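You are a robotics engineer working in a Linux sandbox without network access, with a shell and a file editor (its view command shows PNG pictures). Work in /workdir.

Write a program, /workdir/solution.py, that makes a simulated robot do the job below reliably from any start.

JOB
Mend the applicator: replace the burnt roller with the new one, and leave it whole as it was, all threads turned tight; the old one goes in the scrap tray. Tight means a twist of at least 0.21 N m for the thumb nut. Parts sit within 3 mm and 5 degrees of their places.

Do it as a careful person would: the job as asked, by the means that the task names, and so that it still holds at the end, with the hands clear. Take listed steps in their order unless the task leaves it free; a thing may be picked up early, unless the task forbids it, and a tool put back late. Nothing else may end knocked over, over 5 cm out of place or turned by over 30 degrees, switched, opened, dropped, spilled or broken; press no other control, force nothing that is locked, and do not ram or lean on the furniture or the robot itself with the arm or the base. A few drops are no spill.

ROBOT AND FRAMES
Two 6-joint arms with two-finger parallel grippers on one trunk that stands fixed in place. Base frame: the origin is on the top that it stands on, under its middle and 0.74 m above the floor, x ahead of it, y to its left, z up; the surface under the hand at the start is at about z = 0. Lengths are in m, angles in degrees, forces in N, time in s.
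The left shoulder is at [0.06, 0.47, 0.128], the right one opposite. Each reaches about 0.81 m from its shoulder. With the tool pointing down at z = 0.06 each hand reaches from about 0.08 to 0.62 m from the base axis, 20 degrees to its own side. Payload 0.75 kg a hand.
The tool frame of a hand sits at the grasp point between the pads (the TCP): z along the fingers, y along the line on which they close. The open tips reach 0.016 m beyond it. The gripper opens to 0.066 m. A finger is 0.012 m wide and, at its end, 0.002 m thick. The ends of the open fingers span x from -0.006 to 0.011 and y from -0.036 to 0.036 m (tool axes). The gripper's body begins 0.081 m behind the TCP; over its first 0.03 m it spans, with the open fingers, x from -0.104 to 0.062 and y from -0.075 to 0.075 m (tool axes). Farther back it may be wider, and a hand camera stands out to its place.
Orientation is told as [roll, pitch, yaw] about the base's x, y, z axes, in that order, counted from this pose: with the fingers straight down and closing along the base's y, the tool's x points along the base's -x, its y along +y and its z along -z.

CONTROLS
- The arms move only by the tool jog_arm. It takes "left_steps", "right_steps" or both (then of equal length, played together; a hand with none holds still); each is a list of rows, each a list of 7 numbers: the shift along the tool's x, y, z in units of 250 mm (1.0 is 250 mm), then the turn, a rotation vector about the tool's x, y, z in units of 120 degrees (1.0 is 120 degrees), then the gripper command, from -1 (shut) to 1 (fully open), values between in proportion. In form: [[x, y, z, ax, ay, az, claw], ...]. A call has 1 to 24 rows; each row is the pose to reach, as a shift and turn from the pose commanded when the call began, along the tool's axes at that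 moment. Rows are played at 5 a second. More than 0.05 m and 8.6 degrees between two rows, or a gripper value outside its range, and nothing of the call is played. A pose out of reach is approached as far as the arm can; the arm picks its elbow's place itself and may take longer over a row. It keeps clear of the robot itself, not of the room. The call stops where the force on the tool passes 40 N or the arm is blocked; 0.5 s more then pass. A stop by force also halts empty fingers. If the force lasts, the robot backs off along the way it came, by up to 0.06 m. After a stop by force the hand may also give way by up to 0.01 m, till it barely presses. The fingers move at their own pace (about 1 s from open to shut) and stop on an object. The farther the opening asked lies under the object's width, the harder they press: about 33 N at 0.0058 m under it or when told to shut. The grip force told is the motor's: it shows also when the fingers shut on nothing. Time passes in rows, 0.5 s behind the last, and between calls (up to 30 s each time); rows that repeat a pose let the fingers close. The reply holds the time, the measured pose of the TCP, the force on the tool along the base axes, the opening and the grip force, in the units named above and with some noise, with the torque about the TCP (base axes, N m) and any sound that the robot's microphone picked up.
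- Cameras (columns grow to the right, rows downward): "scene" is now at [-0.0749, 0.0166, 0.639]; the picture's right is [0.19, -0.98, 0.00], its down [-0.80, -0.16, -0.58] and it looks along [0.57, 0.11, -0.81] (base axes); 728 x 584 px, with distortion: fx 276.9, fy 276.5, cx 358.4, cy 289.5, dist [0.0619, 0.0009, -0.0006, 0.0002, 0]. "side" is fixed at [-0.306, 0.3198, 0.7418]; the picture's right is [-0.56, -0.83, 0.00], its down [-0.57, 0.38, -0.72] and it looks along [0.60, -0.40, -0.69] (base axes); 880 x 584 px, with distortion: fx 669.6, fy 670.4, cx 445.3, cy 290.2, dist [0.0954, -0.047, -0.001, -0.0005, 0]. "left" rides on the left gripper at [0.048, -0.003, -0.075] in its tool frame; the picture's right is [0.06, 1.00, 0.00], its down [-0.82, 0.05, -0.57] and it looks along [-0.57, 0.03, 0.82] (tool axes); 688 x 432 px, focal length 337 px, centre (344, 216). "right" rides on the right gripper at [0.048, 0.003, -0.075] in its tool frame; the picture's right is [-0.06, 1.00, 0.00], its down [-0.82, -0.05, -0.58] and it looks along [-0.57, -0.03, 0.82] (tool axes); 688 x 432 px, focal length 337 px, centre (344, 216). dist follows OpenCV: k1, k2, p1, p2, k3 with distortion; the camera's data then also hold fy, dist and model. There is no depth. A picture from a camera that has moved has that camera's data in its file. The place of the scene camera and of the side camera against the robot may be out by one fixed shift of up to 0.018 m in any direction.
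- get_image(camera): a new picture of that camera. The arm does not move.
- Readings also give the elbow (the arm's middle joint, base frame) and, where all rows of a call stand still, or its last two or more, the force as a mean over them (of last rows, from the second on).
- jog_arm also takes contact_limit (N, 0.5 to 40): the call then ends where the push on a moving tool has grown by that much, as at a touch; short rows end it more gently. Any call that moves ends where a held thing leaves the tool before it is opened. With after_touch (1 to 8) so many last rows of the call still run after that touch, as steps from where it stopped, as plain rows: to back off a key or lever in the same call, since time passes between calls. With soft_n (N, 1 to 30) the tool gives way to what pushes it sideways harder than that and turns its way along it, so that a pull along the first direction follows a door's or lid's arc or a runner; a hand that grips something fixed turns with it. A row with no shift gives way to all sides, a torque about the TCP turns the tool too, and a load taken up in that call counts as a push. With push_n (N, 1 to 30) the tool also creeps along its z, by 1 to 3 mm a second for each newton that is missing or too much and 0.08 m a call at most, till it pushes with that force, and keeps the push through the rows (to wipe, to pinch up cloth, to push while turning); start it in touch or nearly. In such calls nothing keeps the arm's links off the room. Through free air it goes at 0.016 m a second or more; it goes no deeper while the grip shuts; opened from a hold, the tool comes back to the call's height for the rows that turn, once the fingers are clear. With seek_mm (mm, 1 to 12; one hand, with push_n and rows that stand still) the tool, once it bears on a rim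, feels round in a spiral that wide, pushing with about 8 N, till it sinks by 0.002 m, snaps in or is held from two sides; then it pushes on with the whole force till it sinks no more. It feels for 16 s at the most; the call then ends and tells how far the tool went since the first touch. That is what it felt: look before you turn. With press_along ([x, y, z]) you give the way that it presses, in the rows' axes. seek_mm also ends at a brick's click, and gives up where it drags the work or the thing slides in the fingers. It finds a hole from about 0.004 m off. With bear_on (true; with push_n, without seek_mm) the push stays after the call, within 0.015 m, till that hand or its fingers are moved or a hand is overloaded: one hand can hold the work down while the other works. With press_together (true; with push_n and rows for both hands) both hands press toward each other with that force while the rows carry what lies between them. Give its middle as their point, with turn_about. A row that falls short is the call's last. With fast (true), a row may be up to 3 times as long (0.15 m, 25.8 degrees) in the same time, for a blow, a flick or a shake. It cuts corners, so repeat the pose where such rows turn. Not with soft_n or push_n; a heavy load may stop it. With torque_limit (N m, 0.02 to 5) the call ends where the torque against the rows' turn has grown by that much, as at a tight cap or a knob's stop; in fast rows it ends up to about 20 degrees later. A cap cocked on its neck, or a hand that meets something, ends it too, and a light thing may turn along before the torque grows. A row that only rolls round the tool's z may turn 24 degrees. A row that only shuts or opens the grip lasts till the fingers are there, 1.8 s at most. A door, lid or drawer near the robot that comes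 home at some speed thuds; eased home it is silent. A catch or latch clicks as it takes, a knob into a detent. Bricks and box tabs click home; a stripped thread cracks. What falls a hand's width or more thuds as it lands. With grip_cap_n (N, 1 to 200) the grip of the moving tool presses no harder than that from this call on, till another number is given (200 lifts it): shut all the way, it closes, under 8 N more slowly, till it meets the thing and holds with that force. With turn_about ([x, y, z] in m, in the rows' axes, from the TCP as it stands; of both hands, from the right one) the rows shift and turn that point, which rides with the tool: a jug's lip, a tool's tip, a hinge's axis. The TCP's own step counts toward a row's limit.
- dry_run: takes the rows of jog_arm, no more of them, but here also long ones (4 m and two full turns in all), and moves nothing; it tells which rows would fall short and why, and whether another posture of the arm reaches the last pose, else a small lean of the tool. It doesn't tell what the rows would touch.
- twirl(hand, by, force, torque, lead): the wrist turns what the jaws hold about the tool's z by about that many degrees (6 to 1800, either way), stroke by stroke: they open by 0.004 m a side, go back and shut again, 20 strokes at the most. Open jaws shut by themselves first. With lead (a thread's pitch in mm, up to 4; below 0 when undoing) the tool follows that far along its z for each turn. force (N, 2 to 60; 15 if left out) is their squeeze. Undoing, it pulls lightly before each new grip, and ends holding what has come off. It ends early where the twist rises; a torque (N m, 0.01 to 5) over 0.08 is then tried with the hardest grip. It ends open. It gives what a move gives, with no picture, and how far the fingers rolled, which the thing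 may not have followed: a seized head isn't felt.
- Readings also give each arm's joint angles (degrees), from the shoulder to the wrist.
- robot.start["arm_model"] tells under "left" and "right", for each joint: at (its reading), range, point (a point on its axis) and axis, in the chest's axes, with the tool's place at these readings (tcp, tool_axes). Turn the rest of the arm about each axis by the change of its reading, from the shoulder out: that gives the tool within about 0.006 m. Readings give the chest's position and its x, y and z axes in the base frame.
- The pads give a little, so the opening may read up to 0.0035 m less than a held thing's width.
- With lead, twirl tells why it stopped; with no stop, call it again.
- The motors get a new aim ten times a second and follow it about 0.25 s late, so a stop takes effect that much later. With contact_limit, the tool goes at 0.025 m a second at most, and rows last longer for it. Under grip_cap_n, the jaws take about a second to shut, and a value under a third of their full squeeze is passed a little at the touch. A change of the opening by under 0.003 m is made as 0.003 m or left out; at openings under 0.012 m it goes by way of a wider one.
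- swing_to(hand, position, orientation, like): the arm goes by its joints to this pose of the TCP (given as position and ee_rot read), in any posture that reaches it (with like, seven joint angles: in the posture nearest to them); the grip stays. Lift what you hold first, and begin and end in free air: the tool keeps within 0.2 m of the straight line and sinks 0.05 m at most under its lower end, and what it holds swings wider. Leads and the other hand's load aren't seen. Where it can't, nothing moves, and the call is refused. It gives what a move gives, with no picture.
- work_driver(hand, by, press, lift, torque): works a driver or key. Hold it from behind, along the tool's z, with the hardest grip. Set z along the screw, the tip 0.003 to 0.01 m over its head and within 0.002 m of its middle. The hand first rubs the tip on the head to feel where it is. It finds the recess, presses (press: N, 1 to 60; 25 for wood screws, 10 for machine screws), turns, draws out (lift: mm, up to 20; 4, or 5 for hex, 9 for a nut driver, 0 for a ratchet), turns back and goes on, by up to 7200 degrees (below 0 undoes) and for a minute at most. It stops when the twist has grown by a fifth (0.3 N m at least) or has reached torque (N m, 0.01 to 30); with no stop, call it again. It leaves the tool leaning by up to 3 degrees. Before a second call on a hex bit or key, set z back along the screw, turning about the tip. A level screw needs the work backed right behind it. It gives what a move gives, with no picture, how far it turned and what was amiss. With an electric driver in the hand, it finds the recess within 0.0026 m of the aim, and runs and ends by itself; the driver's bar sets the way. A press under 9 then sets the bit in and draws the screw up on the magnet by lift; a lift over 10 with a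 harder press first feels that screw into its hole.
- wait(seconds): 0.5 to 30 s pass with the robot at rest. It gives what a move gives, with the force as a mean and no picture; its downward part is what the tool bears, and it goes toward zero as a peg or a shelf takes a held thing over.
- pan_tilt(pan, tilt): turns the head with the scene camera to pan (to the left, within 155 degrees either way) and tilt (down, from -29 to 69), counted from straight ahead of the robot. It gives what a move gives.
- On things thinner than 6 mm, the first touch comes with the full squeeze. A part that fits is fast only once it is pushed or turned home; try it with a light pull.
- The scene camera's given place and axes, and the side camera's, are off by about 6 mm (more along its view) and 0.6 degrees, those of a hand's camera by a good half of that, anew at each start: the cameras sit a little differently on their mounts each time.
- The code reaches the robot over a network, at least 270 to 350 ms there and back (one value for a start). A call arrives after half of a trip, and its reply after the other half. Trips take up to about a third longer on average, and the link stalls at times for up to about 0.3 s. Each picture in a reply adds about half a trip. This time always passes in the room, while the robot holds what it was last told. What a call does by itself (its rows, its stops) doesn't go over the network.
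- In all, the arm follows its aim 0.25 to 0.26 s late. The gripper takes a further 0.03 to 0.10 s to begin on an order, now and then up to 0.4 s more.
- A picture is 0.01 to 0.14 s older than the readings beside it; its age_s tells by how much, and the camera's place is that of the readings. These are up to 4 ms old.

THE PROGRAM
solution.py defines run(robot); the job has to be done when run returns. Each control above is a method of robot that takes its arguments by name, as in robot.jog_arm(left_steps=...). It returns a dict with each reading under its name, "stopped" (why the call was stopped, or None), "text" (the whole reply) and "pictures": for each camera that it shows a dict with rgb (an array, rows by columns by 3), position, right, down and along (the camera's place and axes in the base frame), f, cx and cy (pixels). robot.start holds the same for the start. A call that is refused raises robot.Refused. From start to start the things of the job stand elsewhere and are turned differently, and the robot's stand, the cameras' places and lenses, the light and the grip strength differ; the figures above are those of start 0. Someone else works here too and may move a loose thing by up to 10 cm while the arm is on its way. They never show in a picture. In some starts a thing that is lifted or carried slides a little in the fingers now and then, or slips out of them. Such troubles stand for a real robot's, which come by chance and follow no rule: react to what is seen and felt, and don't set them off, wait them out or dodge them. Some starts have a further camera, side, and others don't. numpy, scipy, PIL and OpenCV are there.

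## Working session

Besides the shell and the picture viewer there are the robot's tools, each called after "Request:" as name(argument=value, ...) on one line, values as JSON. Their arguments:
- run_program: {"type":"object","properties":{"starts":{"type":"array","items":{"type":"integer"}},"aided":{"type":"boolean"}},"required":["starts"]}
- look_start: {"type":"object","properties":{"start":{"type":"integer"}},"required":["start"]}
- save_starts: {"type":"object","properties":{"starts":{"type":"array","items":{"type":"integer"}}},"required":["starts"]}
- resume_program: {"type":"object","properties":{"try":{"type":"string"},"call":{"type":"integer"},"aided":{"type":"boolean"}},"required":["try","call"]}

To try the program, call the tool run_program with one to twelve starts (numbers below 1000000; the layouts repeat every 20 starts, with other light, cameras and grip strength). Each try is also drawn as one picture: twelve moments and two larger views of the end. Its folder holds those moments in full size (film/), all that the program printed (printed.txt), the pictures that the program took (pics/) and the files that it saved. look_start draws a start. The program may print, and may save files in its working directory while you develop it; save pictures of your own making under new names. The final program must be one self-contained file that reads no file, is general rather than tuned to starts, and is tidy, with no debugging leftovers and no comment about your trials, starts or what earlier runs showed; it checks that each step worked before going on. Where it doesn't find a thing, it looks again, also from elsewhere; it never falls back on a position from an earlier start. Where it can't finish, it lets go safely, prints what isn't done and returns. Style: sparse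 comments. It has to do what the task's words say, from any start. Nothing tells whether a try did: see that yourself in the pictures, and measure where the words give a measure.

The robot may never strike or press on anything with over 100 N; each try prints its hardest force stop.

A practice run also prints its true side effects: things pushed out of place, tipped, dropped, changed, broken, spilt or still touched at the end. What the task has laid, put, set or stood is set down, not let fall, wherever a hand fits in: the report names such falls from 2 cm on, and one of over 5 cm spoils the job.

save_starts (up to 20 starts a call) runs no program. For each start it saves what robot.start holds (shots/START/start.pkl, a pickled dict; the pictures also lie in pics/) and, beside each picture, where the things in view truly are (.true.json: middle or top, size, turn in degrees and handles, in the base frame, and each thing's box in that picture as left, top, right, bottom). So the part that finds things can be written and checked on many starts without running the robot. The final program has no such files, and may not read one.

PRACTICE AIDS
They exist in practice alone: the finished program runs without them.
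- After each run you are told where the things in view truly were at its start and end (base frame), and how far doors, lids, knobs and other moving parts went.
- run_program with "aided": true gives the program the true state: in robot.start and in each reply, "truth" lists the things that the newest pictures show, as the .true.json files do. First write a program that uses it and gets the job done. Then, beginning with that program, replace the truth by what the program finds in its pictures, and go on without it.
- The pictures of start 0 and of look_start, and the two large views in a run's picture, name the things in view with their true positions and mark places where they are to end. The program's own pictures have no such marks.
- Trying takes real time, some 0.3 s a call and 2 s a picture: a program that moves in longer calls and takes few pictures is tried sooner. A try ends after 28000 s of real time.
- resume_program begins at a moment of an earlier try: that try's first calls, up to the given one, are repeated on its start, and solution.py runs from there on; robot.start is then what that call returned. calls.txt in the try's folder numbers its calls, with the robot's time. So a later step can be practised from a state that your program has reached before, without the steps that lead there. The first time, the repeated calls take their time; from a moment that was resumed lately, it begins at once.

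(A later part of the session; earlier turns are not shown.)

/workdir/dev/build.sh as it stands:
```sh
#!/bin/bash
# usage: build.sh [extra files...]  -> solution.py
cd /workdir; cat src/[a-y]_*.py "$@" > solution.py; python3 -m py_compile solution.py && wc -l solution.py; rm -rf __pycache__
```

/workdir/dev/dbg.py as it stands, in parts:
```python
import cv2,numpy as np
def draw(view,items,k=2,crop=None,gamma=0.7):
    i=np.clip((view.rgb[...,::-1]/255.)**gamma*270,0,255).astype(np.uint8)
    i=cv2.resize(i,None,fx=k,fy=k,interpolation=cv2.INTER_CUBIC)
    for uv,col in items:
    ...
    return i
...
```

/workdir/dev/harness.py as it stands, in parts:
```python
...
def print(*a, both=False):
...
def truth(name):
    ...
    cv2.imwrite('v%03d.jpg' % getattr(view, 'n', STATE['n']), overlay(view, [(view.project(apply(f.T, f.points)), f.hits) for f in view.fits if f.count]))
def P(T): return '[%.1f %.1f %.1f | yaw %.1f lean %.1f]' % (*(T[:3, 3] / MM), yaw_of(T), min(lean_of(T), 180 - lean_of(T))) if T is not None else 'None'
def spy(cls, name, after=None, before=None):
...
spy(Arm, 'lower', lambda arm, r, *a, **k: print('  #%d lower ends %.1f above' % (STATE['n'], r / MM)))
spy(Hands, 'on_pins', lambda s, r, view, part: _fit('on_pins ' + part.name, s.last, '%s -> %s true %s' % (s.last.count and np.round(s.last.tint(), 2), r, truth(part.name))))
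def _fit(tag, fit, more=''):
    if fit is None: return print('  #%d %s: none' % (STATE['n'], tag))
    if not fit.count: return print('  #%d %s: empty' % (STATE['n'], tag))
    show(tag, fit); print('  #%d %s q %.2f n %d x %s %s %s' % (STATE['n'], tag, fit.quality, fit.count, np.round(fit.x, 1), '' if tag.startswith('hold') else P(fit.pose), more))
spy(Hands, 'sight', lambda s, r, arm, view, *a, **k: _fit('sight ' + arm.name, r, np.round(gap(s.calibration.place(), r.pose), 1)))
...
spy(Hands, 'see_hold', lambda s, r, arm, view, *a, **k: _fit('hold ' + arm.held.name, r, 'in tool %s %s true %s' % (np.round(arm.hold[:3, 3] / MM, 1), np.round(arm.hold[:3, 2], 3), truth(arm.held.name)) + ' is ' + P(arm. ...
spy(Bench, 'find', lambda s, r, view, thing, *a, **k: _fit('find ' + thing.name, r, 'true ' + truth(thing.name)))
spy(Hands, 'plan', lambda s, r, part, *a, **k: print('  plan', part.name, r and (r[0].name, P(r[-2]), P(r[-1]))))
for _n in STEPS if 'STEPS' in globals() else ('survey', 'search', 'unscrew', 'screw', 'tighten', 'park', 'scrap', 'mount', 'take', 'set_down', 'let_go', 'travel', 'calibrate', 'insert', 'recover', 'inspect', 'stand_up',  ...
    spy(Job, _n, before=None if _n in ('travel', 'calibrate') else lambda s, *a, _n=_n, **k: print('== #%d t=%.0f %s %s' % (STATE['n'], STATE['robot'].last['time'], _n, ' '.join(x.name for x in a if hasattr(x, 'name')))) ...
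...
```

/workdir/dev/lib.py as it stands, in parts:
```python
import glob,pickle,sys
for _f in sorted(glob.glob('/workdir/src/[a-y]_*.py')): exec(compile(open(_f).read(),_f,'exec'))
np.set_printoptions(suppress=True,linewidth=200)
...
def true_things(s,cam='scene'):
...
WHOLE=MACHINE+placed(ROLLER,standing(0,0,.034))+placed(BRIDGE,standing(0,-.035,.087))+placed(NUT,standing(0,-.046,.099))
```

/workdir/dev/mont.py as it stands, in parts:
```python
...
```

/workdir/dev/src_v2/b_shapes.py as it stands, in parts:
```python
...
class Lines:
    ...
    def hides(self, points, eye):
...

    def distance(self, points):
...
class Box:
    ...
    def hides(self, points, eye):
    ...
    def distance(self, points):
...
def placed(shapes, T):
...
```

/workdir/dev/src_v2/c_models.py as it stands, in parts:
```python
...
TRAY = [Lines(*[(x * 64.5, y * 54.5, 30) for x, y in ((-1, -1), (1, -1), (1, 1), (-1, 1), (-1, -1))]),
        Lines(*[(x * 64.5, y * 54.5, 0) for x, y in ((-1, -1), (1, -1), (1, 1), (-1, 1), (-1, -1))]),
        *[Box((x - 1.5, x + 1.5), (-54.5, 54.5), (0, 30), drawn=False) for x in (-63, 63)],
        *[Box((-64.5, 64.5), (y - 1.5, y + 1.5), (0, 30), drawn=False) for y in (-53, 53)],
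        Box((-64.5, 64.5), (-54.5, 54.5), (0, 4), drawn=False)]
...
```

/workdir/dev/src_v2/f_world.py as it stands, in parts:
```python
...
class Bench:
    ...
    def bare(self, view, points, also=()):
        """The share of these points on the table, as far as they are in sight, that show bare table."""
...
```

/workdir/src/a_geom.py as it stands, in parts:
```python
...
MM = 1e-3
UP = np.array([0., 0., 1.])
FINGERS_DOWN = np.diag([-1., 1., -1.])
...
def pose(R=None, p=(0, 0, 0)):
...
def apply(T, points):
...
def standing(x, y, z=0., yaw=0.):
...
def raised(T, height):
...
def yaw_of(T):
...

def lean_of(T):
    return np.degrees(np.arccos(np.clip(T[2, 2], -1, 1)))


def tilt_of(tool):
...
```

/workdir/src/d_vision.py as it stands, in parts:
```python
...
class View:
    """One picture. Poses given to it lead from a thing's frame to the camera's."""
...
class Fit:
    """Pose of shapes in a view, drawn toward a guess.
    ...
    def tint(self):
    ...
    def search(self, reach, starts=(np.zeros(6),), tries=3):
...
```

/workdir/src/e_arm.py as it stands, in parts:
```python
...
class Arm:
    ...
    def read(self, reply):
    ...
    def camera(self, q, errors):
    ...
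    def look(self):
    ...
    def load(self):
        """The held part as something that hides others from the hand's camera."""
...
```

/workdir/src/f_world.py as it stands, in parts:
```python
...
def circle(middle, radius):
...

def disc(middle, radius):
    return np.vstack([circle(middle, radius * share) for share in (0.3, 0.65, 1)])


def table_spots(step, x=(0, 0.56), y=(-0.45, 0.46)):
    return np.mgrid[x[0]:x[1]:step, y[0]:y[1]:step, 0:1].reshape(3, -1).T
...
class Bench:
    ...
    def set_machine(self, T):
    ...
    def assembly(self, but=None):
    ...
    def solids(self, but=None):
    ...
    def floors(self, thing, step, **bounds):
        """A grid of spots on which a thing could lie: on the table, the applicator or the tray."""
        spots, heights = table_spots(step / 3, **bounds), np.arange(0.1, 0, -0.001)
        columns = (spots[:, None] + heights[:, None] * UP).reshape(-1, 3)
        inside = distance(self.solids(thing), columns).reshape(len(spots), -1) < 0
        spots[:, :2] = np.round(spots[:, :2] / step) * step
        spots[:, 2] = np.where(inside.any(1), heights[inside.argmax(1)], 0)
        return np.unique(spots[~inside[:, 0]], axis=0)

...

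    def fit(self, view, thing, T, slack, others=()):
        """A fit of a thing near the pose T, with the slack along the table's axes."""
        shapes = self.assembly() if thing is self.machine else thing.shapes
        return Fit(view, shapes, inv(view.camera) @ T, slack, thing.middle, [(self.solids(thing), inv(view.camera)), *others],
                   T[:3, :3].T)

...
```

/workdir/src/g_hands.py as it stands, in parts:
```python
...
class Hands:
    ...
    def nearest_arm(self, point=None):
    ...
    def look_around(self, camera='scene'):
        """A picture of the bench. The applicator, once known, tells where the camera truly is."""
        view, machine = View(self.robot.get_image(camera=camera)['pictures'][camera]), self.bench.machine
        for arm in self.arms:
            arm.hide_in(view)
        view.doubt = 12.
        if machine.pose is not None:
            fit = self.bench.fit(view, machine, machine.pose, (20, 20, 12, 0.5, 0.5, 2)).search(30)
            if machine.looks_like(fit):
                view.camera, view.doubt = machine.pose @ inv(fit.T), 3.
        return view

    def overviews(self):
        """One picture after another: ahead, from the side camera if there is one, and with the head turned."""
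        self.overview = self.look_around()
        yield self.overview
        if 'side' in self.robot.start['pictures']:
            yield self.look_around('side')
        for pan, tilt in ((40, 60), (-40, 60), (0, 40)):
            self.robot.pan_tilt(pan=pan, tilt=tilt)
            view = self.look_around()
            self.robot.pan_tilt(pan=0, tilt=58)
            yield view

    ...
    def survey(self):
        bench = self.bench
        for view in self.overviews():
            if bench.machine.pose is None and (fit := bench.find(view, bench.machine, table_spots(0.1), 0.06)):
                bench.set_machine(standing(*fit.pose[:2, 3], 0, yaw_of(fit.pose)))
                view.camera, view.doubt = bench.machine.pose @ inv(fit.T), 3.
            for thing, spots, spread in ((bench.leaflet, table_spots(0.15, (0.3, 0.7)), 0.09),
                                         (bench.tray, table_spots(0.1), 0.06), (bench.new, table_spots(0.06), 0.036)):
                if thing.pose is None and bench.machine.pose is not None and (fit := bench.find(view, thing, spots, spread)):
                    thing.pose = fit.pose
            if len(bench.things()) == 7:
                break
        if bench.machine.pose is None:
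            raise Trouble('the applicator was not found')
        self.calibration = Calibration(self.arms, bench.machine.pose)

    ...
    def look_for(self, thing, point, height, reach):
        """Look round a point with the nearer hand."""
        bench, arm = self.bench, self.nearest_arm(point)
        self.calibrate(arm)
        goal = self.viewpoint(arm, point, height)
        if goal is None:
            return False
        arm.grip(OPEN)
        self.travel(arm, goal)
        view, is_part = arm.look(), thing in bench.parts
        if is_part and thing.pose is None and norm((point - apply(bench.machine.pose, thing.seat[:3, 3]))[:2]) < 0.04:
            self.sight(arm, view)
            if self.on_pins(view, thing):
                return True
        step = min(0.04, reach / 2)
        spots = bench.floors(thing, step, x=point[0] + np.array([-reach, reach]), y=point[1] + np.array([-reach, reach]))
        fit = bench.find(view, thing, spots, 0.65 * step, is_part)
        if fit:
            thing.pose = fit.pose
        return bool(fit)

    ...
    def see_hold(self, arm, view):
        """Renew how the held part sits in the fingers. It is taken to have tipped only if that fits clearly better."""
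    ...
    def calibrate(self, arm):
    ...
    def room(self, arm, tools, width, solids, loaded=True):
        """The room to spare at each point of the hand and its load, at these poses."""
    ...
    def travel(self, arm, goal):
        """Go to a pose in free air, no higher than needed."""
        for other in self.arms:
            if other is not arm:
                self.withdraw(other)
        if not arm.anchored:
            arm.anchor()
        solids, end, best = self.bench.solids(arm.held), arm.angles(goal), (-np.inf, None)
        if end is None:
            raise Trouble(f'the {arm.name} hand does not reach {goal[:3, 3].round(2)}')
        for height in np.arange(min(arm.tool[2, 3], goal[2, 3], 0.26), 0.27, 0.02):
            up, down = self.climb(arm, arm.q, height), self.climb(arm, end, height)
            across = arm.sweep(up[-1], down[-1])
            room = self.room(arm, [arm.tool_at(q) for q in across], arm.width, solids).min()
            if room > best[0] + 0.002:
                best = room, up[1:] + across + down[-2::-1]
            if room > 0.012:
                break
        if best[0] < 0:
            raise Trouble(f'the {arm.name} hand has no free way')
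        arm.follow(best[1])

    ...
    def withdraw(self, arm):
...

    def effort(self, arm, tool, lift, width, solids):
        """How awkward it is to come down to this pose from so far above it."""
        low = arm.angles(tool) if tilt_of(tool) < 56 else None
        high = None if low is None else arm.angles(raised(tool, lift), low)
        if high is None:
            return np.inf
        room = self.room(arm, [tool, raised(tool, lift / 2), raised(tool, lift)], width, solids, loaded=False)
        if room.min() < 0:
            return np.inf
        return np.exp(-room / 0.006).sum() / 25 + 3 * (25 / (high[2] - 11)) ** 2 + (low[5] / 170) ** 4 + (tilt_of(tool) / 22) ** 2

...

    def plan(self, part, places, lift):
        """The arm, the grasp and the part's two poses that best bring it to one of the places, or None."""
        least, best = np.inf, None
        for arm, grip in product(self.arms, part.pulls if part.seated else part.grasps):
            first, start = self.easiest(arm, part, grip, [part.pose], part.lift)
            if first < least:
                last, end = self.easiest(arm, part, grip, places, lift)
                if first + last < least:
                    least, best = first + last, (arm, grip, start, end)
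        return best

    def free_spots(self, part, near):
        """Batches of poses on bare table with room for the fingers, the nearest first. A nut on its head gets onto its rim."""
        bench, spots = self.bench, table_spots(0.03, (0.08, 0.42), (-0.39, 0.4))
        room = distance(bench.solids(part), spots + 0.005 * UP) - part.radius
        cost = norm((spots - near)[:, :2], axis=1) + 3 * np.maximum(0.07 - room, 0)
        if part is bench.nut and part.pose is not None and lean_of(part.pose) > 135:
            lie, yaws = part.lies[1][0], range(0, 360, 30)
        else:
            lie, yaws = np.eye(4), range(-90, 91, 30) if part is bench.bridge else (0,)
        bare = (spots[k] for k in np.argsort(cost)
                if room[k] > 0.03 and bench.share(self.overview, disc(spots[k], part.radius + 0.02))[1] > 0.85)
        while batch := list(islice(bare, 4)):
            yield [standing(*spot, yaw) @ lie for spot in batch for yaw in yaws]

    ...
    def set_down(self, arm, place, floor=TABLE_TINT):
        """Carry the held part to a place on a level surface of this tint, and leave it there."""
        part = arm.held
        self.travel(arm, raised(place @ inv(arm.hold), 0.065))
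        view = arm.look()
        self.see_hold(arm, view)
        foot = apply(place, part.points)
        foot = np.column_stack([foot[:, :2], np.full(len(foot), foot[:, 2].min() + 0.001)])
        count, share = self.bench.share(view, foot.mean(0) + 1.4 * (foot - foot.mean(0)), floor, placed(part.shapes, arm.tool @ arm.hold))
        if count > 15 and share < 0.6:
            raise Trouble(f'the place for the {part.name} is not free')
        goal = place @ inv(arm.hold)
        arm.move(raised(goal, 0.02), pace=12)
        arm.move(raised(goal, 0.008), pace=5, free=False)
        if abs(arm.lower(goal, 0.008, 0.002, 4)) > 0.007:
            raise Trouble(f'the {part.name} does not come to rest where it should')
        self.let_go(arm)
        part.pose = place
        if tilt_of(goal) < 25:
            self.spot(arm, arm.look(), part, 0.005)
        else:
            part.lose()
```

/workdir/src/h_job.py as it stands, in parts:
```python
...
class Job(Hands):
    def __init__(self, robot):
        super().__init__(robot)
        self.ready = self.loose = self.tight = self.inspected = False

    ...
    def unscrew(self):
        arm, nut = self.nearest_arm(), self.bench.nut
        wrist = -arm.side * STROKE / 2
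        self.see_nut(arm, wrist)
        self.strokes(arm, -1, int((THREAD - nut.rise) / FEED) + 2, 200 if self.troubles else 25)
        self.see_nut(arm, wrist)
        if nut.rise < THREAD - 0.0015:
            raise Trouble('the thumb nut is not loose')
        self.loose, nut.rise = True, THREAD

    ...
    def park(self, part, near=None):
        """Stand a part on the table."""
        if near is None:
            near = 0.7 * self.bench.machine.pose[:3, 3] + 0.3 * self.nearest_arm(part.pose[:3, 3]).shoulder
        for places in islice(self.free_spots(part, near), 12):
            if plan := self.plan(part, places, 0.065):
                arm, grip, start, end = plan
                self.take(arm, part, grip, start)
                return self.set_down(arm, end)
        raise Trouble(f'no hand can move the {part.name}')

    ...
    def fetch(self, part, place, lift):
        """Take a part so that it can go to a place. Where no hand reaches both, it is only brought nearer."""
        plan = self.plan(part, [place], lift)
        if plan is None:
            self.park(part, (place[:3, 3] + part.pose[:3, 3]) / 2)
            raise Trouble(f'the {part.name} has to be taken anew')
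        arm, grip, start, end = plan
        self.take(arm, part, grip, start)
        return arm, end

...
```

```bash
    def scrap(self):
        tray, part = self.bench.tray, self.bench.old
        arm, _ = self.fetch(part, raised(tray.pose, 0.004), 0.065)
        goal = self.viewpoint(arm, tray.pose[:3, 3], 0.18)
        if goal is not None:
            self.travel(arm, goal)
            view = arm.look()
            self.see_hold(arm, view)
            self.spot(arm, view, tray, 0.025)
        effort, end = self.easiest(arm, part, inv(arm.hold), [standing(*tray.pose[:2, 3], 0.004)], 0.065)
        if not np.isfinite(effort):
            raise Trouble(f'the {arm.name} hand does not reach the scrap tray')
        self.set_down(arm, end, tray.tint)

    def mount(self, part):
        bench = self.bench
        rest = raised(part.seat, THREAD if part is bench.nut else 0.)
        entry = part.entry - (rest - part.seat)[2, 3]
        arm, end = self.fetch(part, bench.machine.pose @ rest, entry + 0.02)
        spin = standing(0, 0, 0, yaw_of(inv(bench.machine.pose) @ end)) if len(part.spins) > 1 else np.eye(4)
        tilt = tilt_of(end @ inv(arm.hold))

        def tool(height, beside=(0, 0)):
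            return pose(None, (*np.array(beside) * MM, height)) @ bench.machine.pose @ rest @ spin @ inv(arm.hold)

        for beside in TRIES:
            aside = [tool(entry + 0.02) @ pose(None, (0, side, 0)) for side in (-0.028, 0.028)]
            self.travel(arm, min(aside, key=lambda T: self.effort(arm, T, 0., arm.width, bench.solids(part))))
            view = arm.look()
            self.see_hold(arm, view)
            self.sight(arm, view)
            if tilt_of(tool(0)) > tilt + 12:
                raise Trouble(f'the {part.name} has tipped in the fingers')
            for last in (False, False, False, True):
                arm.move(tool(entry + 0.018, beside), pace=10)
                arm.move(tool(entry + 0.011, beside), pace=5)
                if norm(arm.move(tool(entry + 0.004, beside), pace=4)[:2]) < 0.7 or last:
                    break
            if arm.lower(tool(0, beside), entry + 0.004, 0.003, 9) < 0.003:
                break
            arm.rise(tool(entry + 0.02)[2, 3] - arm.tool[2, 3], pace=8)
        else:
            raise Trouble(f'the {part.name} does not go on')
        self.let_go(arm)
        view = arm.look()
        self.sight(arm, view)
        if not self.on_pins(view, part):
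            raise Trouble(f'the {part.name} is not on its seat')

    def inspect(self):
        """See that the burnt roller is still in the tray."""
        bench = self.bench
        for arm in self.arms:
            self.withdraw(arm)
        self.inspected = True
        if not bench.old.looks_like(bench.fit(self.look_around(), bench.old, bench.old.pose, (10, 10, 3, 1, 1, 5)).search(10)):
            bench.old.lose()
            bench.tray.lose()

    # ------------------------------------------------------------ order of work

    def next_step(self):
        bench = self.bench
        if self.calibration is None:
            return self.survey,
        for arm in self.arms:
            if arm.held:
                return self.put_away, arm
        for thing in (bench.tray, *bench.parts):
            if thing.pose is None:
                return self.search, thing
        for part in bench.parts:
            if not (part.seated or part.stands or part is bench.old and bench.scrapped):
                return self.park, part
        if bench.old.seated and bench.nut.seated:
            return (self.park, bench.nut) if self.loose else (self.unscrew,)
        if bench.old.seated and bench.bridge.seated:
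            return self.park, bench.bridge
        if not bench.scrapped:
            return self.scrap,
        for part in (bench.new, bench.bridge, bench.nut):
            if not part.seated or part is not bench.nut and part.rise > 0.0025 and not bench.nut.seated:
                return self.mount, part
        if not self.tight:
            return self.screw,
        return None if self.inspected else (self.inspect,)

    def recover(self):
        """Open empty fingers and get them clear."""
        self.loose = False
        for arm in self.arms:
            if arm.tool[2, 3] < 0.2:
                with suppress(Trouble):
                    if not arm.held and arm.claw < 0:
                        arm.grip(max(arm.width + 0.012, 0.045))
                    arm.rise(0.05)

    def leave(self):
        """Leave whatever is still held on the surface below it, and take the hands away."""
        for arm in self.arms:
            with suppress(Trouble):
                if arm.held:
                    height = apply(arm.tool @ arm.hold, arm.held.points)[:, 2].min()
                    arm.lower(raised(arm.tool, -height), height, 0.004, 5)
                    self.let_go(arm)
        for arm in self.arms:
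            with suppress(Trouble):
                self.withdraw(arm)

    def undone(self):
        bench = self.bench
        checks = {'the burnt roller is not in the scrap tray': bench.scrapped,
                  'the new roller is not on its shaft': bench.new.seated,
                  'the bridge is not on its pins': bench.bridge.seated,
                  'the thumb nut is not tightened': self.tight}
        return [text for text, done in checks.items() if not done]

    def do(self):
        self.troubles = 0
        self.get_ready()
        for _ in range(60):
            step = self.next_step()
            if step is None or self.troubles > 12 and step[0] != self.put_away or self.troubles > 14:
                break
            try:
                step[0](*step[1:])
            except Trouble as trouble:
                print(f'Setback: {trouble}.')
                self.troubles += 1
                self.recover()
        self.leave()
        print('Not done: ' + '; '.join(self.undone()) + '.' if self.undone() else 'Done.')


def run(robot):
    Job(robot).do()
E
dev/build.sh dev/harness.py
```

```text
1653 solution.py
```

```bash
cd /workdir; cat > dev/sub.py <<'E'
def sub(f,a,b):
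    f='/workdir/'+(f if '/' in f else 'src/'+{'a':'a_geom','b':'b_shapes','c':'c_models','d':'d_vision','e':'e_arm','f':'f_world','g':'g_hands','h':'h_job'}[f]+'.py')
    s=open(f).read(); assert s.count(a)==1,(f,s.count(a),a); open(f,'w').write(s.replace(a,b))
E
cd dev; python3 - <<'E'
from sub import sub
sub('g','''        self.calibrate(arm)
        spin = inv(part.rest if part.seated else np.eye(4)) @ inv(self.bench.machine.pose) @ start if part.seated else np.eye(4)
        if not part.seated:
            part.pose = start

        def tool():
            return part.pose @ spin @ grip

''','''        spin = inv(part.pose) @ start

        def tool():
            return part.pose @ spin @ grip

        self.calibrate(arm)
''')
sub('h',"200 if self.troubles else 25)","200)")
sub('g','''    def free_spots(self, part, near):
        """Batches of poses on bare table with room for the fingers, the nearest first. A nut on its head gets onto its rim."""''','''    def free_spots(self, part, near, lean):
        """Batches of poses on bare table with room for the fingers, the nearest first.

        A nut that leans by far more than a quarter turn is first stood on its rim.
        """''')
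sub('g','''        if part is bench.nut and part.pose is not None and lean_of(part.pose) > 135:''','''        if part is bench.nut and lean > 110:''')
sub('g','''        bare = (spots[k] for k in np.argsort(cost)
                if room[k] > 0.03 and bench.share(self.overview, disc(spots[k], part.radius + 0.02))[1] > 0.85)
''','''        bare = (spots[k] for k in np.argsort(cost) if room[k] > 0.03 and bench.bare(self.overview, spots[k], part.radius + 0.02))
''')
sub('f','''    def fit(self, view''','''    def bare(self, view, middle, radius):
        count, share = self.share(view, np.vstack([circle(middle, radius * k) for k in (0.3, 0.65, 1)]))
        return count > 55 and share > 0.85

    def fit(self, view''')
sub('f','''def disc(middle, radius):
    return np.vstack([circle(middle, radius * share) for share in (0.3, 0.65, 1)])


''','')
sub('h','self.free_spots(part, near)','self.free_spots(part, near, lean_of(part.pose))')
sub('h','''        self.withdraw(arm)
        with suppress(Trouble):
            self.see_hold(arm, arm.look())
        self.overview = self.look_around()
        for places in self.free_spots(arm.held, 0.7 * self.bench.machine.pose[:3, 3] + 0.3 * arm.shoulder):
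''','''        with suppress(Trouble):
            self.see_hold(arm, arm.look())
        near = 0.7 * self.bench.machine.pose[:3, 3] + 0.3 * arm.shoulder
        for places in self.free_spots(arm.held, near, tilt_of(arm.hold)):
''')
sub('g','''        if count > 15 and share < 0.6:
''','''        if count > 15 and share < 0.6:
            self.overview = self.look_around()
''')
sub('g','''        self.overview = self.look_around()
        yield self.overview
        if 'side' in self.robot.start['pictures']:
            yield self.look_around('side')
        for pan, tilt in ((40, 60), (-40, 60), (0, 40)):
            self.robot.pan_tilt(pan=pan, tilt=tilt)
''','''        self.clear_hands()
        self.overview = self.look_around()
        yield self.overview
        if 'side' in self.robot.start['pictures']:
            self.clear_hands()
            yield self.look_around('side')
        for pan, tilt in ((40, 60), (-40, 60)):
            self.clear_hands()
            self.robot.pan_tilt(pan=pan, tilt=tilt)
''')
sub('g','''        for arm in self.arms:
            self.withdraw(arm)
        for view in self.overviews():''','''        for view in self.overviews():''')
sub('g','''        for other in self.arms:
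            if other is not arm:
                self.withdraw(other)
        if not''','''        self.clear_hands(but=arm)
        if not''')
sub('g','''    def effort(''','''    def clear_hands(self, but=None):
        for arm in self.arms:
            if arm is not but:
                self.withdraw(arm)

    def effort(''')
sub('h','''        for arm in self.arms:
            self.withdraw(arm)
        self.inspected''','''        self.clear_hands()
        self.inspected''')
sub('g','''                view.camera, view.doubt = machine.pose @ inv(fit.T), 3.
        return''','''                view.camera, view.doubt = levelled(machine.pose) @ inv(fit.T), 3.
        return''')
sub('g','standing(*fit.pose[:2, 3], 0, yaw_of(fit.pose))','levelled(fit.pose)')
sub('a','''def lean_of(''','''def levelled(T, z=0.):
    return standing(*T[:2, 3], z, yaw_of(T))


def lean_of(''')
sub('h','[standing(*tray.pose[:2, 3], 0.004)]','[levelled(tray.pose, 0.004)]')
sub('h','raised(tray.pose, 0.004)','levelled(tray.pose, 0.004)')
sub('g','''    def plan(self, part, places, lift):''','''    def plan(self, part, places, lift, most_tilt=180):''')
sub('g','''        for arm, grip in product(self.arms, part.pulls if part.seated else part.grasps):
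''','''        grips = [grip for grip in (part.pulls if part.seated else part.grasps) if tilt_of(grip) < most_tilt]
        for arm, grip in product(self.arms, grips):
''')
sub('h','self.plan(part, [place], lift)','self.plan(part, [place], lift, 25)')
sub('f','''        spots, heights = table_spots(step / 3, **bounds), np.arange(0.1, 0, -0.001)
        columns = (spots[:, None] + heights[:, None] * UP).reshape(-1, 3)
        inside = distance(self.solids(thing), columns).reshape(len(spots), -1) < 0
''','''        if thing not in self.parts:
            return table_spots(step, **bounds)
        shapes = placed(self.assembly(), self.machine.pose) + placed(TRAY, self.tray.pose)
        spots, heights = table_spots(step / 3, **bounds), np.arange(0.1, 0, -0.001)
        columns = (spots[:, None] + heights[:, None] * UP).reshape(-1, 3)
        inside = distance(shapes, columns).reshape(len(spots), -1) < 0
''')
sub('h','''        self.ready = self.loose = self.tight = self.inspected = False''','''        self.loose = self.tight = self.inspected = False''')
sub('h','''        self.troubles = 0
''','''        troubles = 0
''')
sub('h','''self.troubles > 12 and step[0] != self.put_away or self.troubles > 14''','''troubles > (14 if step[0] == self.put_away else 12)''')
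sub('h','self.troubles += 1','troubles += 1')
sub('dev/harness.py','''lambda s, r, view, part: _fit('on_pins ' + part.name, s.last, '%s -> %s true %s' % (s.last.count and np.round(s.last.tint(), 2), r, truth(part.name))))''','''lambda s, r, view, part: _fit('on_pins ' + part.name, r, '%s true %s' % (r and np.round(r.tint(), 2), truth(part.name))))
spy(Bench, 'share', lambda s, r, view, *a, **k: hasattr(view, 'q') and len(a[0]) > 24 and print('  #%d floor' % STATE['n'], r))''')
sub('dev/harness.py',"'stand_up', 'fetch'","'put_away', 'fetch', 'look_for', 'leave'")
sub('dev/harness.py','''print('  plan', part.name, r and (r[0].name, P(r[-2]), P(r[-1]))))''','''print('  plan', part.name, r and (r[0].name, 'tilt %.0f' % tilt_of(r[1]), P(r[-2] @ r[1]), P(r[-1] @ r[1]))))''')
sub('dev/harness.py','''lambda s, r, view, thing, *a, **k: _fit('find ' + thing.name, r, 'true ' + truth(thing.name)))''','''lambda s, r, view, thing, *a, **k: _fit('find ' + thing.name, r, '%s true %s' % (r and np.round(apply(r.pose, thing.middle) / MM), truth(thing.name))))''')
sub('dev/harness.py',"yaw_of(T), min(lean_of(T), 180 - lean_of(T)))","yaw_of(T), lean_of(T) if raw else min(lean_of(T), 180 - lean_of(T)))")
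sub('dev/harness.py',"def P(T):","def P(T, raw=False):")
sub('dev/harness.py',"else P(fit.pose), more","else P(fit.pose, True), more")
E
cat > t_plan.py <<'E'
from lib import *
import time
class R: pass
def P(T): return '[%.0f %.0f %.0f | yaw %.0f tilt %.0f]' % (*(T[:3, 3] / MM), yaw_of(T@pose(FINGERS_DOWN)), tilt_of(T))
def make(s):
    r=R(); r.start=pickle.load(open(f'../shots/{s}/start.pkl','rb')); J=Job(r); B=J.bench; tr=true_things(s)
    B.set_machine(standing(*tr['burnt roller']['centre'][:2]))
    t=tr['applicator leaflet']; B.leaflet.pose=standing(*t['centre'][:2],0,t['yaw'])@standing(0,-.0965)
    t=tr['scrap tray']; B.tray.pose=standing(*t['centre'][:2],0,t['yaw']); B.new.pose=standing(*tr['new roller']['centre'][:2])
    v=View(r.start['pictures']['scene']); f=Fit(v,WHOLE,inv(v.camera)@B.machine.pose,(10,10,10,.5,.5,.5)).search(20); v.camera=B.machine.pose@inv(f.T); J.overview=v
    B.bare=lambda view,m,r: not any(x.hides(m[None],view.camera[:3,3])[0] for x in B.solids())
    return J,B
def parkplan(J,part):
    near = 0.7 * J.bench.machine.pose[:3, 3] + 0.3 * J.nearest_arm(part.pose[:3, 3]).shoulder
    for k,places in enumerate(islice(J.free_spots(part, near, lean_of(part.pose)), 12)):
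        if p := J.plan(part, places, 0.065): return p,k
    return None,k
if __name__=='__main__':
  for s in map(int,sys.argv[1:]):
    J,B=make(s); line='%2d '%s; t=time.time()
    for part,kind in ((B.nut,'park'),(B.bridge,'park'),(B.old,'tray'),(B.new,'seat'),(B.bridge,'seat'),(B.nut,'seat')):
        k=0
        if kind=='park': p,k=parkplan(J,part)
        else: p=J.plan(part,[levelled(B.tray.pose,.004) if kind=='tray' else B.machine.pose@part.seat],part.entry+.02 if kind=='seat' else .065,25)
        if p is None: line+=' %s %s NONE'%(part.name,kind); break
        a,g,st,en=p; part.pose=en; part.seated=kind=='seat'
        line+=' | %s t%.0f'%(a.name[0],tilt_of(g))+(' b%d (%.0f %.0f)'%(k,*en[:2,3]*1000) if kind=='park' else '')
    print(line,'%.0fs'%(time.time()-t))
E
python3 t_plan.py $(seq 0 9) > /tmp/a.txt & python3 t_plan.py $(seq 10 19) > /tmp/b.txt; wait; cat /tmp/a.txt /tmp/b.txt; python3 t_scene.py scene
```

```text
 0  | r t0 b0 (170 -240) | r t0 b0 (80 -150) | l t10 | r t0 | r t0 | r t0 3s
 1  | r t0 b0 (110 -150) | r t0 b0 (80 -270) | l t10 | r t0 | r t0 | r t0 3s
 2  | r t0 b0 (170 -180) | r t0 b0 (200 -300) | l t0 | r t10 | r t0 | r t0 4s
 3  | r t0 b0 (80 -240) | r t0 b0 (200 -300) | l t10 | r t0 | r t0 | r t0 3s
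 4  | r t0 b0 (170 -180) | r t0 b0 (230 -300) | l t0 | r t10 | r t0 | r t0 4s
 5  | l t0 b0 (170 210) | l t0 b0 (110 120) | l t0 | l t10 | l t0 | l t0 5s
 6  | r t0 b0 (140 -210) | r t0 b0 (230 -330) | l t10 | r t0 | r t0 | r t0 3s
 7  | r t0 b0 (170 -210) | r t0 b0 (260 -330) | l t0 | r t10 | r t0 | r t0 4s
 8  | r t0 b0 (110 -180) | r t0 b0 (260 -330) | l t10 | r t0 | r t0 | r t0 3s
 9  | r t0 b0 (140 -240) | r t0 b0 (260 -300) | l t10 | l t10 | r t0 | r t0 4s
10  | r t0 b0 (170 -180) | r t0 b0 (290 -270) | l t10 | l t10 | r t0 | r t0 4s
11  | r t0 b0 (140 -240) | r t0 b0 (230 -330) | l t10 | r t0 | r t0 | r t0 3s
12  | r t0 b0 (170 -240) | r t0 b0 (290 -300) | l t10 | r t0 | r t0 | r t0 4s
13  | r t0 b0 (170 -240) | r t0 b0 (290 -300) | l t10 | r t0 | r t0 | r t0 4s
14  | r t0 b0 (140 -210) | r t0 b0 (320 -360) | l t10 | r t0 | r t0 | r t0 3s
15  | r t0 b0 (230 -210) | r t0 b0 (350 -270) | l t10 | r t10 | r t0 | r t0 4s
16  | r t0 b0 (200 -180) | r t0 b0 (260 -300) | l t10 | r t10 | r t0 | r t0 4s
17  | r t0 b0 (170 -180) | r t0 b0 (290 -270) | l t10 | l t10 | r t0 | r t0 4s
18  | r t0 b0 (170 -240) | r t0 b0 (80 -150) | l t10 | r t0 | r t0 | r t0 3s
19  | r t0 b0 (170 -240) | r t0 b0 (80 -150) | l t10 | r t0 | r t0 | r t0 3s
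 0  | 3.5s q0.58 n344 e   7 | 0.4s q0.54 n114 e  88 | 1.1s q0.62 n 63 e   8 | 0.3s q0.51 n 53 e   7
 1  | 3.0s q0.64 n358 e  19 | 0.3s q0.77 n116 e  20 | 0.9s q0.81 n 66 e  21 | 0.3s q0.74 n 53 e  18
 2  | 3.0s q0.60 n345 e  14 | 0.4s q0.74 n104 e  11 | 1.0s q0.87 n 60 e  15 | 0.3s q0.63 n 51 e   8
 3  | 3.6s q0.61 n422 e  17 | 0.5s q0.71 n152 e  16 | 1.2s q0.54 n 78 e  18 | 0.4s q0.61 n 60 e  22
 4  | 3.4s q0.59 n366 e  13 | 0.4s q0.66 n118 e  14 | 1.0s q0.67 n 66 e  11 | 0.3s q0.60 n 54 e  14
 5  | 2.8s q0.55 n341 e  24 | 0.3s q0.62 n104 e  21 | 0.9s q0.68 n 54 e  26 | 0.3s q0.57 n 53 e  25
 6  | 2.8s q0.53 n333 e  15 | 0.3s q0.72 n113 e  15 | 1.0s q0.75 n 57 e  15 | 0.3s q0.59 n 53 e  16
 7  | 3.6s q0.62 n396 e  16 | 0.4s q0.76 n140 e  16 | 1.1s q0.66 n 75 e  18 | 0.3s q0.56 n 52 e 222
 8  | 3.7s q0.64 n404 e  24 | 0.4s q0.89 n 95 e  26 | 1.1s q0.79 n 78 e  25 | 0.3s q0.58 n 62 e  24
 9  | 3.2s q0.62 n410 e  12 | 0.4s q0.78 n144 e   7 | 1.0s q0.75 n 72 e   9 | 0.3s q0.83 n 59 e  11
10  | 3.0s q0.58 n345 e   8 | 0.4s q0.44 n102 e  76 | 1.0s q0.61 n 54 e  10 | 0.3s q0.75 n 53 e   9
11  | 3.1s q0.57 n341 e  10 | 0.4s q0.79 n114 e   8 | 1.0s q0.80 n 57 e  12 | 0.3s q0.58 n 51 e   9
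12  | 3.4s q0.57 n339 e  15 | 0.4s q0.50 n110 e  20 | 1.0s q0.71 n 57 e  18 | 0.3s q0.60 n 53 e  15
13  | 2.9s q0.63 n343 e  16 | 0.4s q0.77 n110 e  20 | 0.9s q0.81 n 46 e  16 | 0.3s q0.67 n 56 e  17
14  | 2.8s q0.58 n334 e  10 | 0.3s q0.82 n110 e  13 | 0.9s q0.67 n 54 e  11 | 0.3s q0.58 n 53 e   7
15  | 3.3s q0.57 n393 e  25 | 0.4s q0.75 n132 e  28 | 1.1s q0.72 n 66 e  25 | 0.3s q0.56 n 62 e  24
16  | 3.5s q0.58 n403 e  23 | 0.4s q0.72 n138 e  19 | 1.2s q0.60 n 81 e  23 | 0.4s q0.56 n 58 e  29
17  | 3.4s q0.50 n333 e  24 | 0.4s q0.50 n102 e  36 | 1.0s q0.73 n 51 e  24 | 0.3s q0.67 n 51 e  26
18  | 3.5s q0.53 n374 e  18 | 0.4s q0.71 n128 e  18 | 1.1s q0.49 n 66 e  16 | 0.3s q0.53 n 53 e  25
19  | 3.8s q0.59 n385 e  18 | 0.5s q0.61 n132 e  21 | 1.2s q0.72 n 72 e  20 | 0.4s q0.55 n 57 e  17
```

```bash
cd /workdir; dev/build.sh dev/harness.py; grep -h "find leaflet" runs/017_start0/detail.txt runs/018_start10/detail.txt | cut -c1-150; cat > dev/sum.sh <<'E'
#!/bin/bash
# short digest of runs
cd /workdir/runs
for r in $(ls -d $1* | sort -V); do echo -n "$r lower: "; grep "lower ends\|roll [0-9] " $r/detail.txt | awk '/lower/{printf "%s ",$4} /roll/{printf "[%s] ",$7}'; echo -n " floor: "; grep " floor " $r/detail.txt | sed 's/.*floor (\([0-9]*\), np.float64(\(....\).*/\1:\2/' | tr '\n' ' '; echo; done
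E
chmod +x dev/sum.sh
```

```text
1665 solution.py
  #5 find leaflet q 0.86 n 116 x [11.  -1.2 -0.3  0.4 -0.2  4.2] [401.7 55.4 -0.3 | yaw -78.8 lean 0.4] true [0.5, 0.078] z [0.0, 0.265] yaw -79.0 til
  #5 find leaflet q 0.90 n 106 x [19.9  2.5 -5.1  0.  -0.1  3.7] [468.9 9.4 -5.1 | yaw -86.3 lean 0.1] true 
```

Request:
run_program(starts=[1,6,9,13,2,8], aided=true)

```text
start 1: the program ran to its end; ended at 674 s after 343 calls; force stops 0; side effects: none; picture: runs/019_start1/film.png
truly, at the start (base frame, m): new roller middle [0.19, -0.222, 0.026], turned 37.0 degrees; bearing bridge middle [0.28, -0.075, 0.093], turned -90.0 degrees; thumb nut middle [0.28, -0.086, 0.109], turned -90.0 degrees; burnt roller middle [0.28, -0.04, 0.06], turned -90.0 degrees; scrap tray top [0.198, 0.196, 0.004], turned -82.0 degrees; applicator leaflet middle [0.455, -0.173, 0.133], turned -93.0 degrees; scrap tray middle [0.198, 0.196, 0.015], turned -82.0 degrees
truly, at the end (base frame, m): new roller middle [0.28, -0.04, 0.06], turned 69.0 degrees; bearing bridge middle [0.28, -0.075, 0.093], turned -90.0 degrees; thumb nut middle [0.28, -0.086, 0.109], turned -6.0 degrees; burnt roller middle [0.202, 0.195, 0.03], turned -52.0 degrees; scrap tray top [0.198, 0.196, 0.004], turned -82.0 degrees; scrap tray middle [0.198, 0.196, 0.015], turned -82.0 degrees; applicator leaflet middle [0.455, -0.173, 0.133], turned -93.0 degrees
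!! #197 Trouble in spot: the bridge is not where it was
calls 343 pictures 47 cpu 32 time 673.9

start 6: the program ran to its end; ended at 758 s after 398 calls; force stops 0; side effects: none; picture: runs/019_start6/film.png
truly, at the start (base frame, m): new roller middle [0.264, -0.206, 0.026], turned -175.0 degrees; bearing bridge middle [0.28, -0.075, 0.093], turned -90.0 degrees; thumb nut middle [0.28, -0.086, 0.109], turned -90.0 degrees; burnt roller middle [0.28, -0.04, 0.06], turned -90.0 degrees; scrap tray top [0.241, 0.249, 0.004], turned -101.0 degrees; applicator leaflet middle [0.473, 0.037, 0.133], turned -91.0 degrees; scrap tray middle [0.241, 0.249, 0.015], turned -101.0 degrees
truly, at the end (base frame, m): new roller middle [0.28, -0.04, 0.06], turned -135.0 degrees; bearing bridge middle [0.28, -0.075, 0.093], turned -90.0 degrees; thumb nut middle [0.28, -0.086, 0.109], turned -2.0 degrees; burnt roller middle [0.245, 0.245, 0.03], turned -56.0 degrees; scrap tray top [0.241, 0.249, 0.004], turned -101.0 degrees; scrap tray middle [0.241, 0.249, 0.015], turned -101.0 degrees; applicator leaflet middle [0.473, 0.037, 0.133], turned -91.0 degrees

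calls 398 pictures 54 cpu 52 time 757.8

start 9: the program ran to its end; ended at 566 s after 322 calls; force stops 0; side effects: none; picture: runs/019_start9/film.png
truly, at the start (base frame, m): new roller middle [0.339, 0.062, 0.026], turned 139.0 degrees; bearing bridge middle [0.23, -0.075, 0.093], turned -90.0 degrees; thumb nut middle [0.23, -0.086, 0.109], turned -90.0 degrees; burnt roller middle [0.23, -0.04, 0.06], turned -90.0 degrees; scrap tray top [0.32, 0.237, 0.004], turned -119.0 degrees; scrap tray middle [0.32, 0.237, 0.015], turned -119.0 degrees; applicator leaflet middle [0.542, 0.085, 0.133], turned -94.0 degrees
truly, at the end (base frame, m): new roller middle [0.23, -0.04, 0.06], turned 91.0 degrees; bearing bridge middle [0.274, -0.268, 0.006], turned -61.0 degrees; thumb nut middle [0.152, -0.238, 0.01], turned -14.0 degrees; burnt roller middle [0.323, 0.233, 0.03], turned -59.0 degrees; scrap tray top [0.32, 0.236, 0.004], turned -119.0 degrees; scrap tray middle [0.32, 0.236, 0.015], turned -119.0 degrees
!! #196 Trouble in take: the bridge lies elsewhere now
!! #273 Trouble in mount: the bridge does not go on
!! #275 Trouble in put_away: there is no place for the bridge
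!! #277 Trouble in put_away: there is no place for the bridge
!! #278 Trouble in put_away: there is no place for the bridge
!! #279 Trouble in put_away: there is no place for the bridge
!! #280 Trouble in put_away: there is no place for the bridge
!! #281 Trouble in put_away: there is no place for the bridge
!! #282 Trouble in put_away: there is no place for the bridge
!! #283 Trouble in put_away: there is no place for the bridge
!! #284 Trouble in put_away: there is no place for the bridge
!! #285 Trouble in put_away: there is no place for the bridge
!! #286 Trouble in put_away: there is no place for the bridge
!! #287 Trouble in put_away: there is no place for the bridge
!! #288 Trouble in put_away: there is no place for the bridge
calls 322 pictures 51 cpu 41 time 566.1

start 13: the program ran to its end; ended at 669 s after 342 calls; force stops 0; side effects: none; picture: runs/019_start13/film.png
truly, at the start (base frame, m): new roller middle [0.038, -0.13, 0.026], turned 144.0 degrees; bearing bridge middle [0.28, -0.075, 0.093], turned -90.0 degrees; thumb nut middle [0.28, -0.086, 0.109], turned -90.0 degrees; burnt roller middle [0.28, -0.04, 0.06], turned -90.0 degrees; scrap tray top [0.356, 0.253, 0.004], turned -67.0 degrees; applicator leaflet middle [0.559, -0.139, 0.133], turned -83.0 degrees; scrap tray middle [0.356, 0.253, 0.015], turned -67.0 degrees
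truly, at the end (base frame, m): new roller middle [0.28, -0.04, 0.06], turned 162.0 degrees; bearing bridge middle [0.28, -0.075, 0.093], turned -90.0 degrees; thumb nut middle [0.28, -0.086, 0.109], turned 11.0 degrees; burnt roller middle [0.361, 0.251, 0.03], turned -37.0 degrees; scrap tray top [0.356, 0.253, 0.004], turned -67.0 degrees; scrap tray middle [0.356, 0.253, 0.015], turned -67.0 degrees
!! #196 Trouble in follow: the bridge slipped from the fingers
calls 342 pictures 47 cpu 31 time 668.7

start 2: the program ran to its end; ended at 667 s after 340 calls; force stops 0; side effects: none; picture: runs/019_start2/film.png
truly, at the start (base frame, m): new roller middle [0.325, -0.265, 0.026], turned 16.0 degrees; bearing bridge middle [0.28, -0.025, 0.093], turned -90.0 degrees; thumb nut middle [0.28, -0.036, 0.109], turned -90.0 degrees; burnt roller middle [0.28, 0.01, 0.06], turned -90.0 degrees; scrap tray top [0.159, 0.186, 0.004], turned -124.0 degrees; applicator leaflet middle [0.567, 0.093, 0.133], turned -91.0 degrees; scrap tray middle [0.159, 0.186, 0.015], turned -124.0 degrees
truly, at the end (base frame, m): new roller middle [0.28, 0.01, 0.06], turned 47.0 degrees; bearing bridge middle [0.28, -0.025, 0.093], turned -90.0 degrees; thumb nut middle [0.28, -0.036, 0.109], turned 10.0 degrees; burnt roller middle [0.162, 0.184, 0.03], turned -44.0 degrees; scrap tray top [0.159, 0.186, 0.004], turned -124.0 degrees; scrap tray middle [0.159, 0.186, 0.015], turned -124.0 degrees
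!! #101 Trouble in follow: the bridge slipped from the fingers
calls 340 pictures 46 cpu 28 time 666.5

start 8: the program ran to its end; ended at 706 s after 377 calls; force stops 0; side effects: none; picture: runs/019_start8/film.png
truly, at the start (base frame, m): new roller middle [0.209, -0.2, 0.026], turned 129.0 degrees; bearing bridge middle [0.28, -0.075, 0.093], turned -90.0 degrees; thumb nut middle [0.28, -0.086, 0.109], turned -90.0 degrees; burnt roller middle [0.28, -0.04, 0.06], turned -90.0 degrees; scrap tray top [0.255, 0.204, 0.004], turned -77.0 degrees; scrap tray middle [0.255, 0.204, 0.015], turned -77.0 degrees; applicator leaflet middle [0.539, 0.036, 0.133], turned -70.0 degrees
truly, at the end (base frame, m): new roller middle [0.28, -0.04, 0.06], turned 164.0 degrees; bearing bridge middle [0.28, -0.075, 0.093], turned -90.0 degrees; thumb nut middle [0.28, -0.086, 0.109], turned 11.0 degrees; burnt roller middle [0.256, 0.201, 0.03], turned -46.0 degrees; scrap tray top [0.255, 0.204, 0.004], turned -77.0 degrees; scrap tray middle [0.255, 0.204, 0.015], turned -77.0 degrees

calls 377 pictures 48 cpu 30 time 705.9
```

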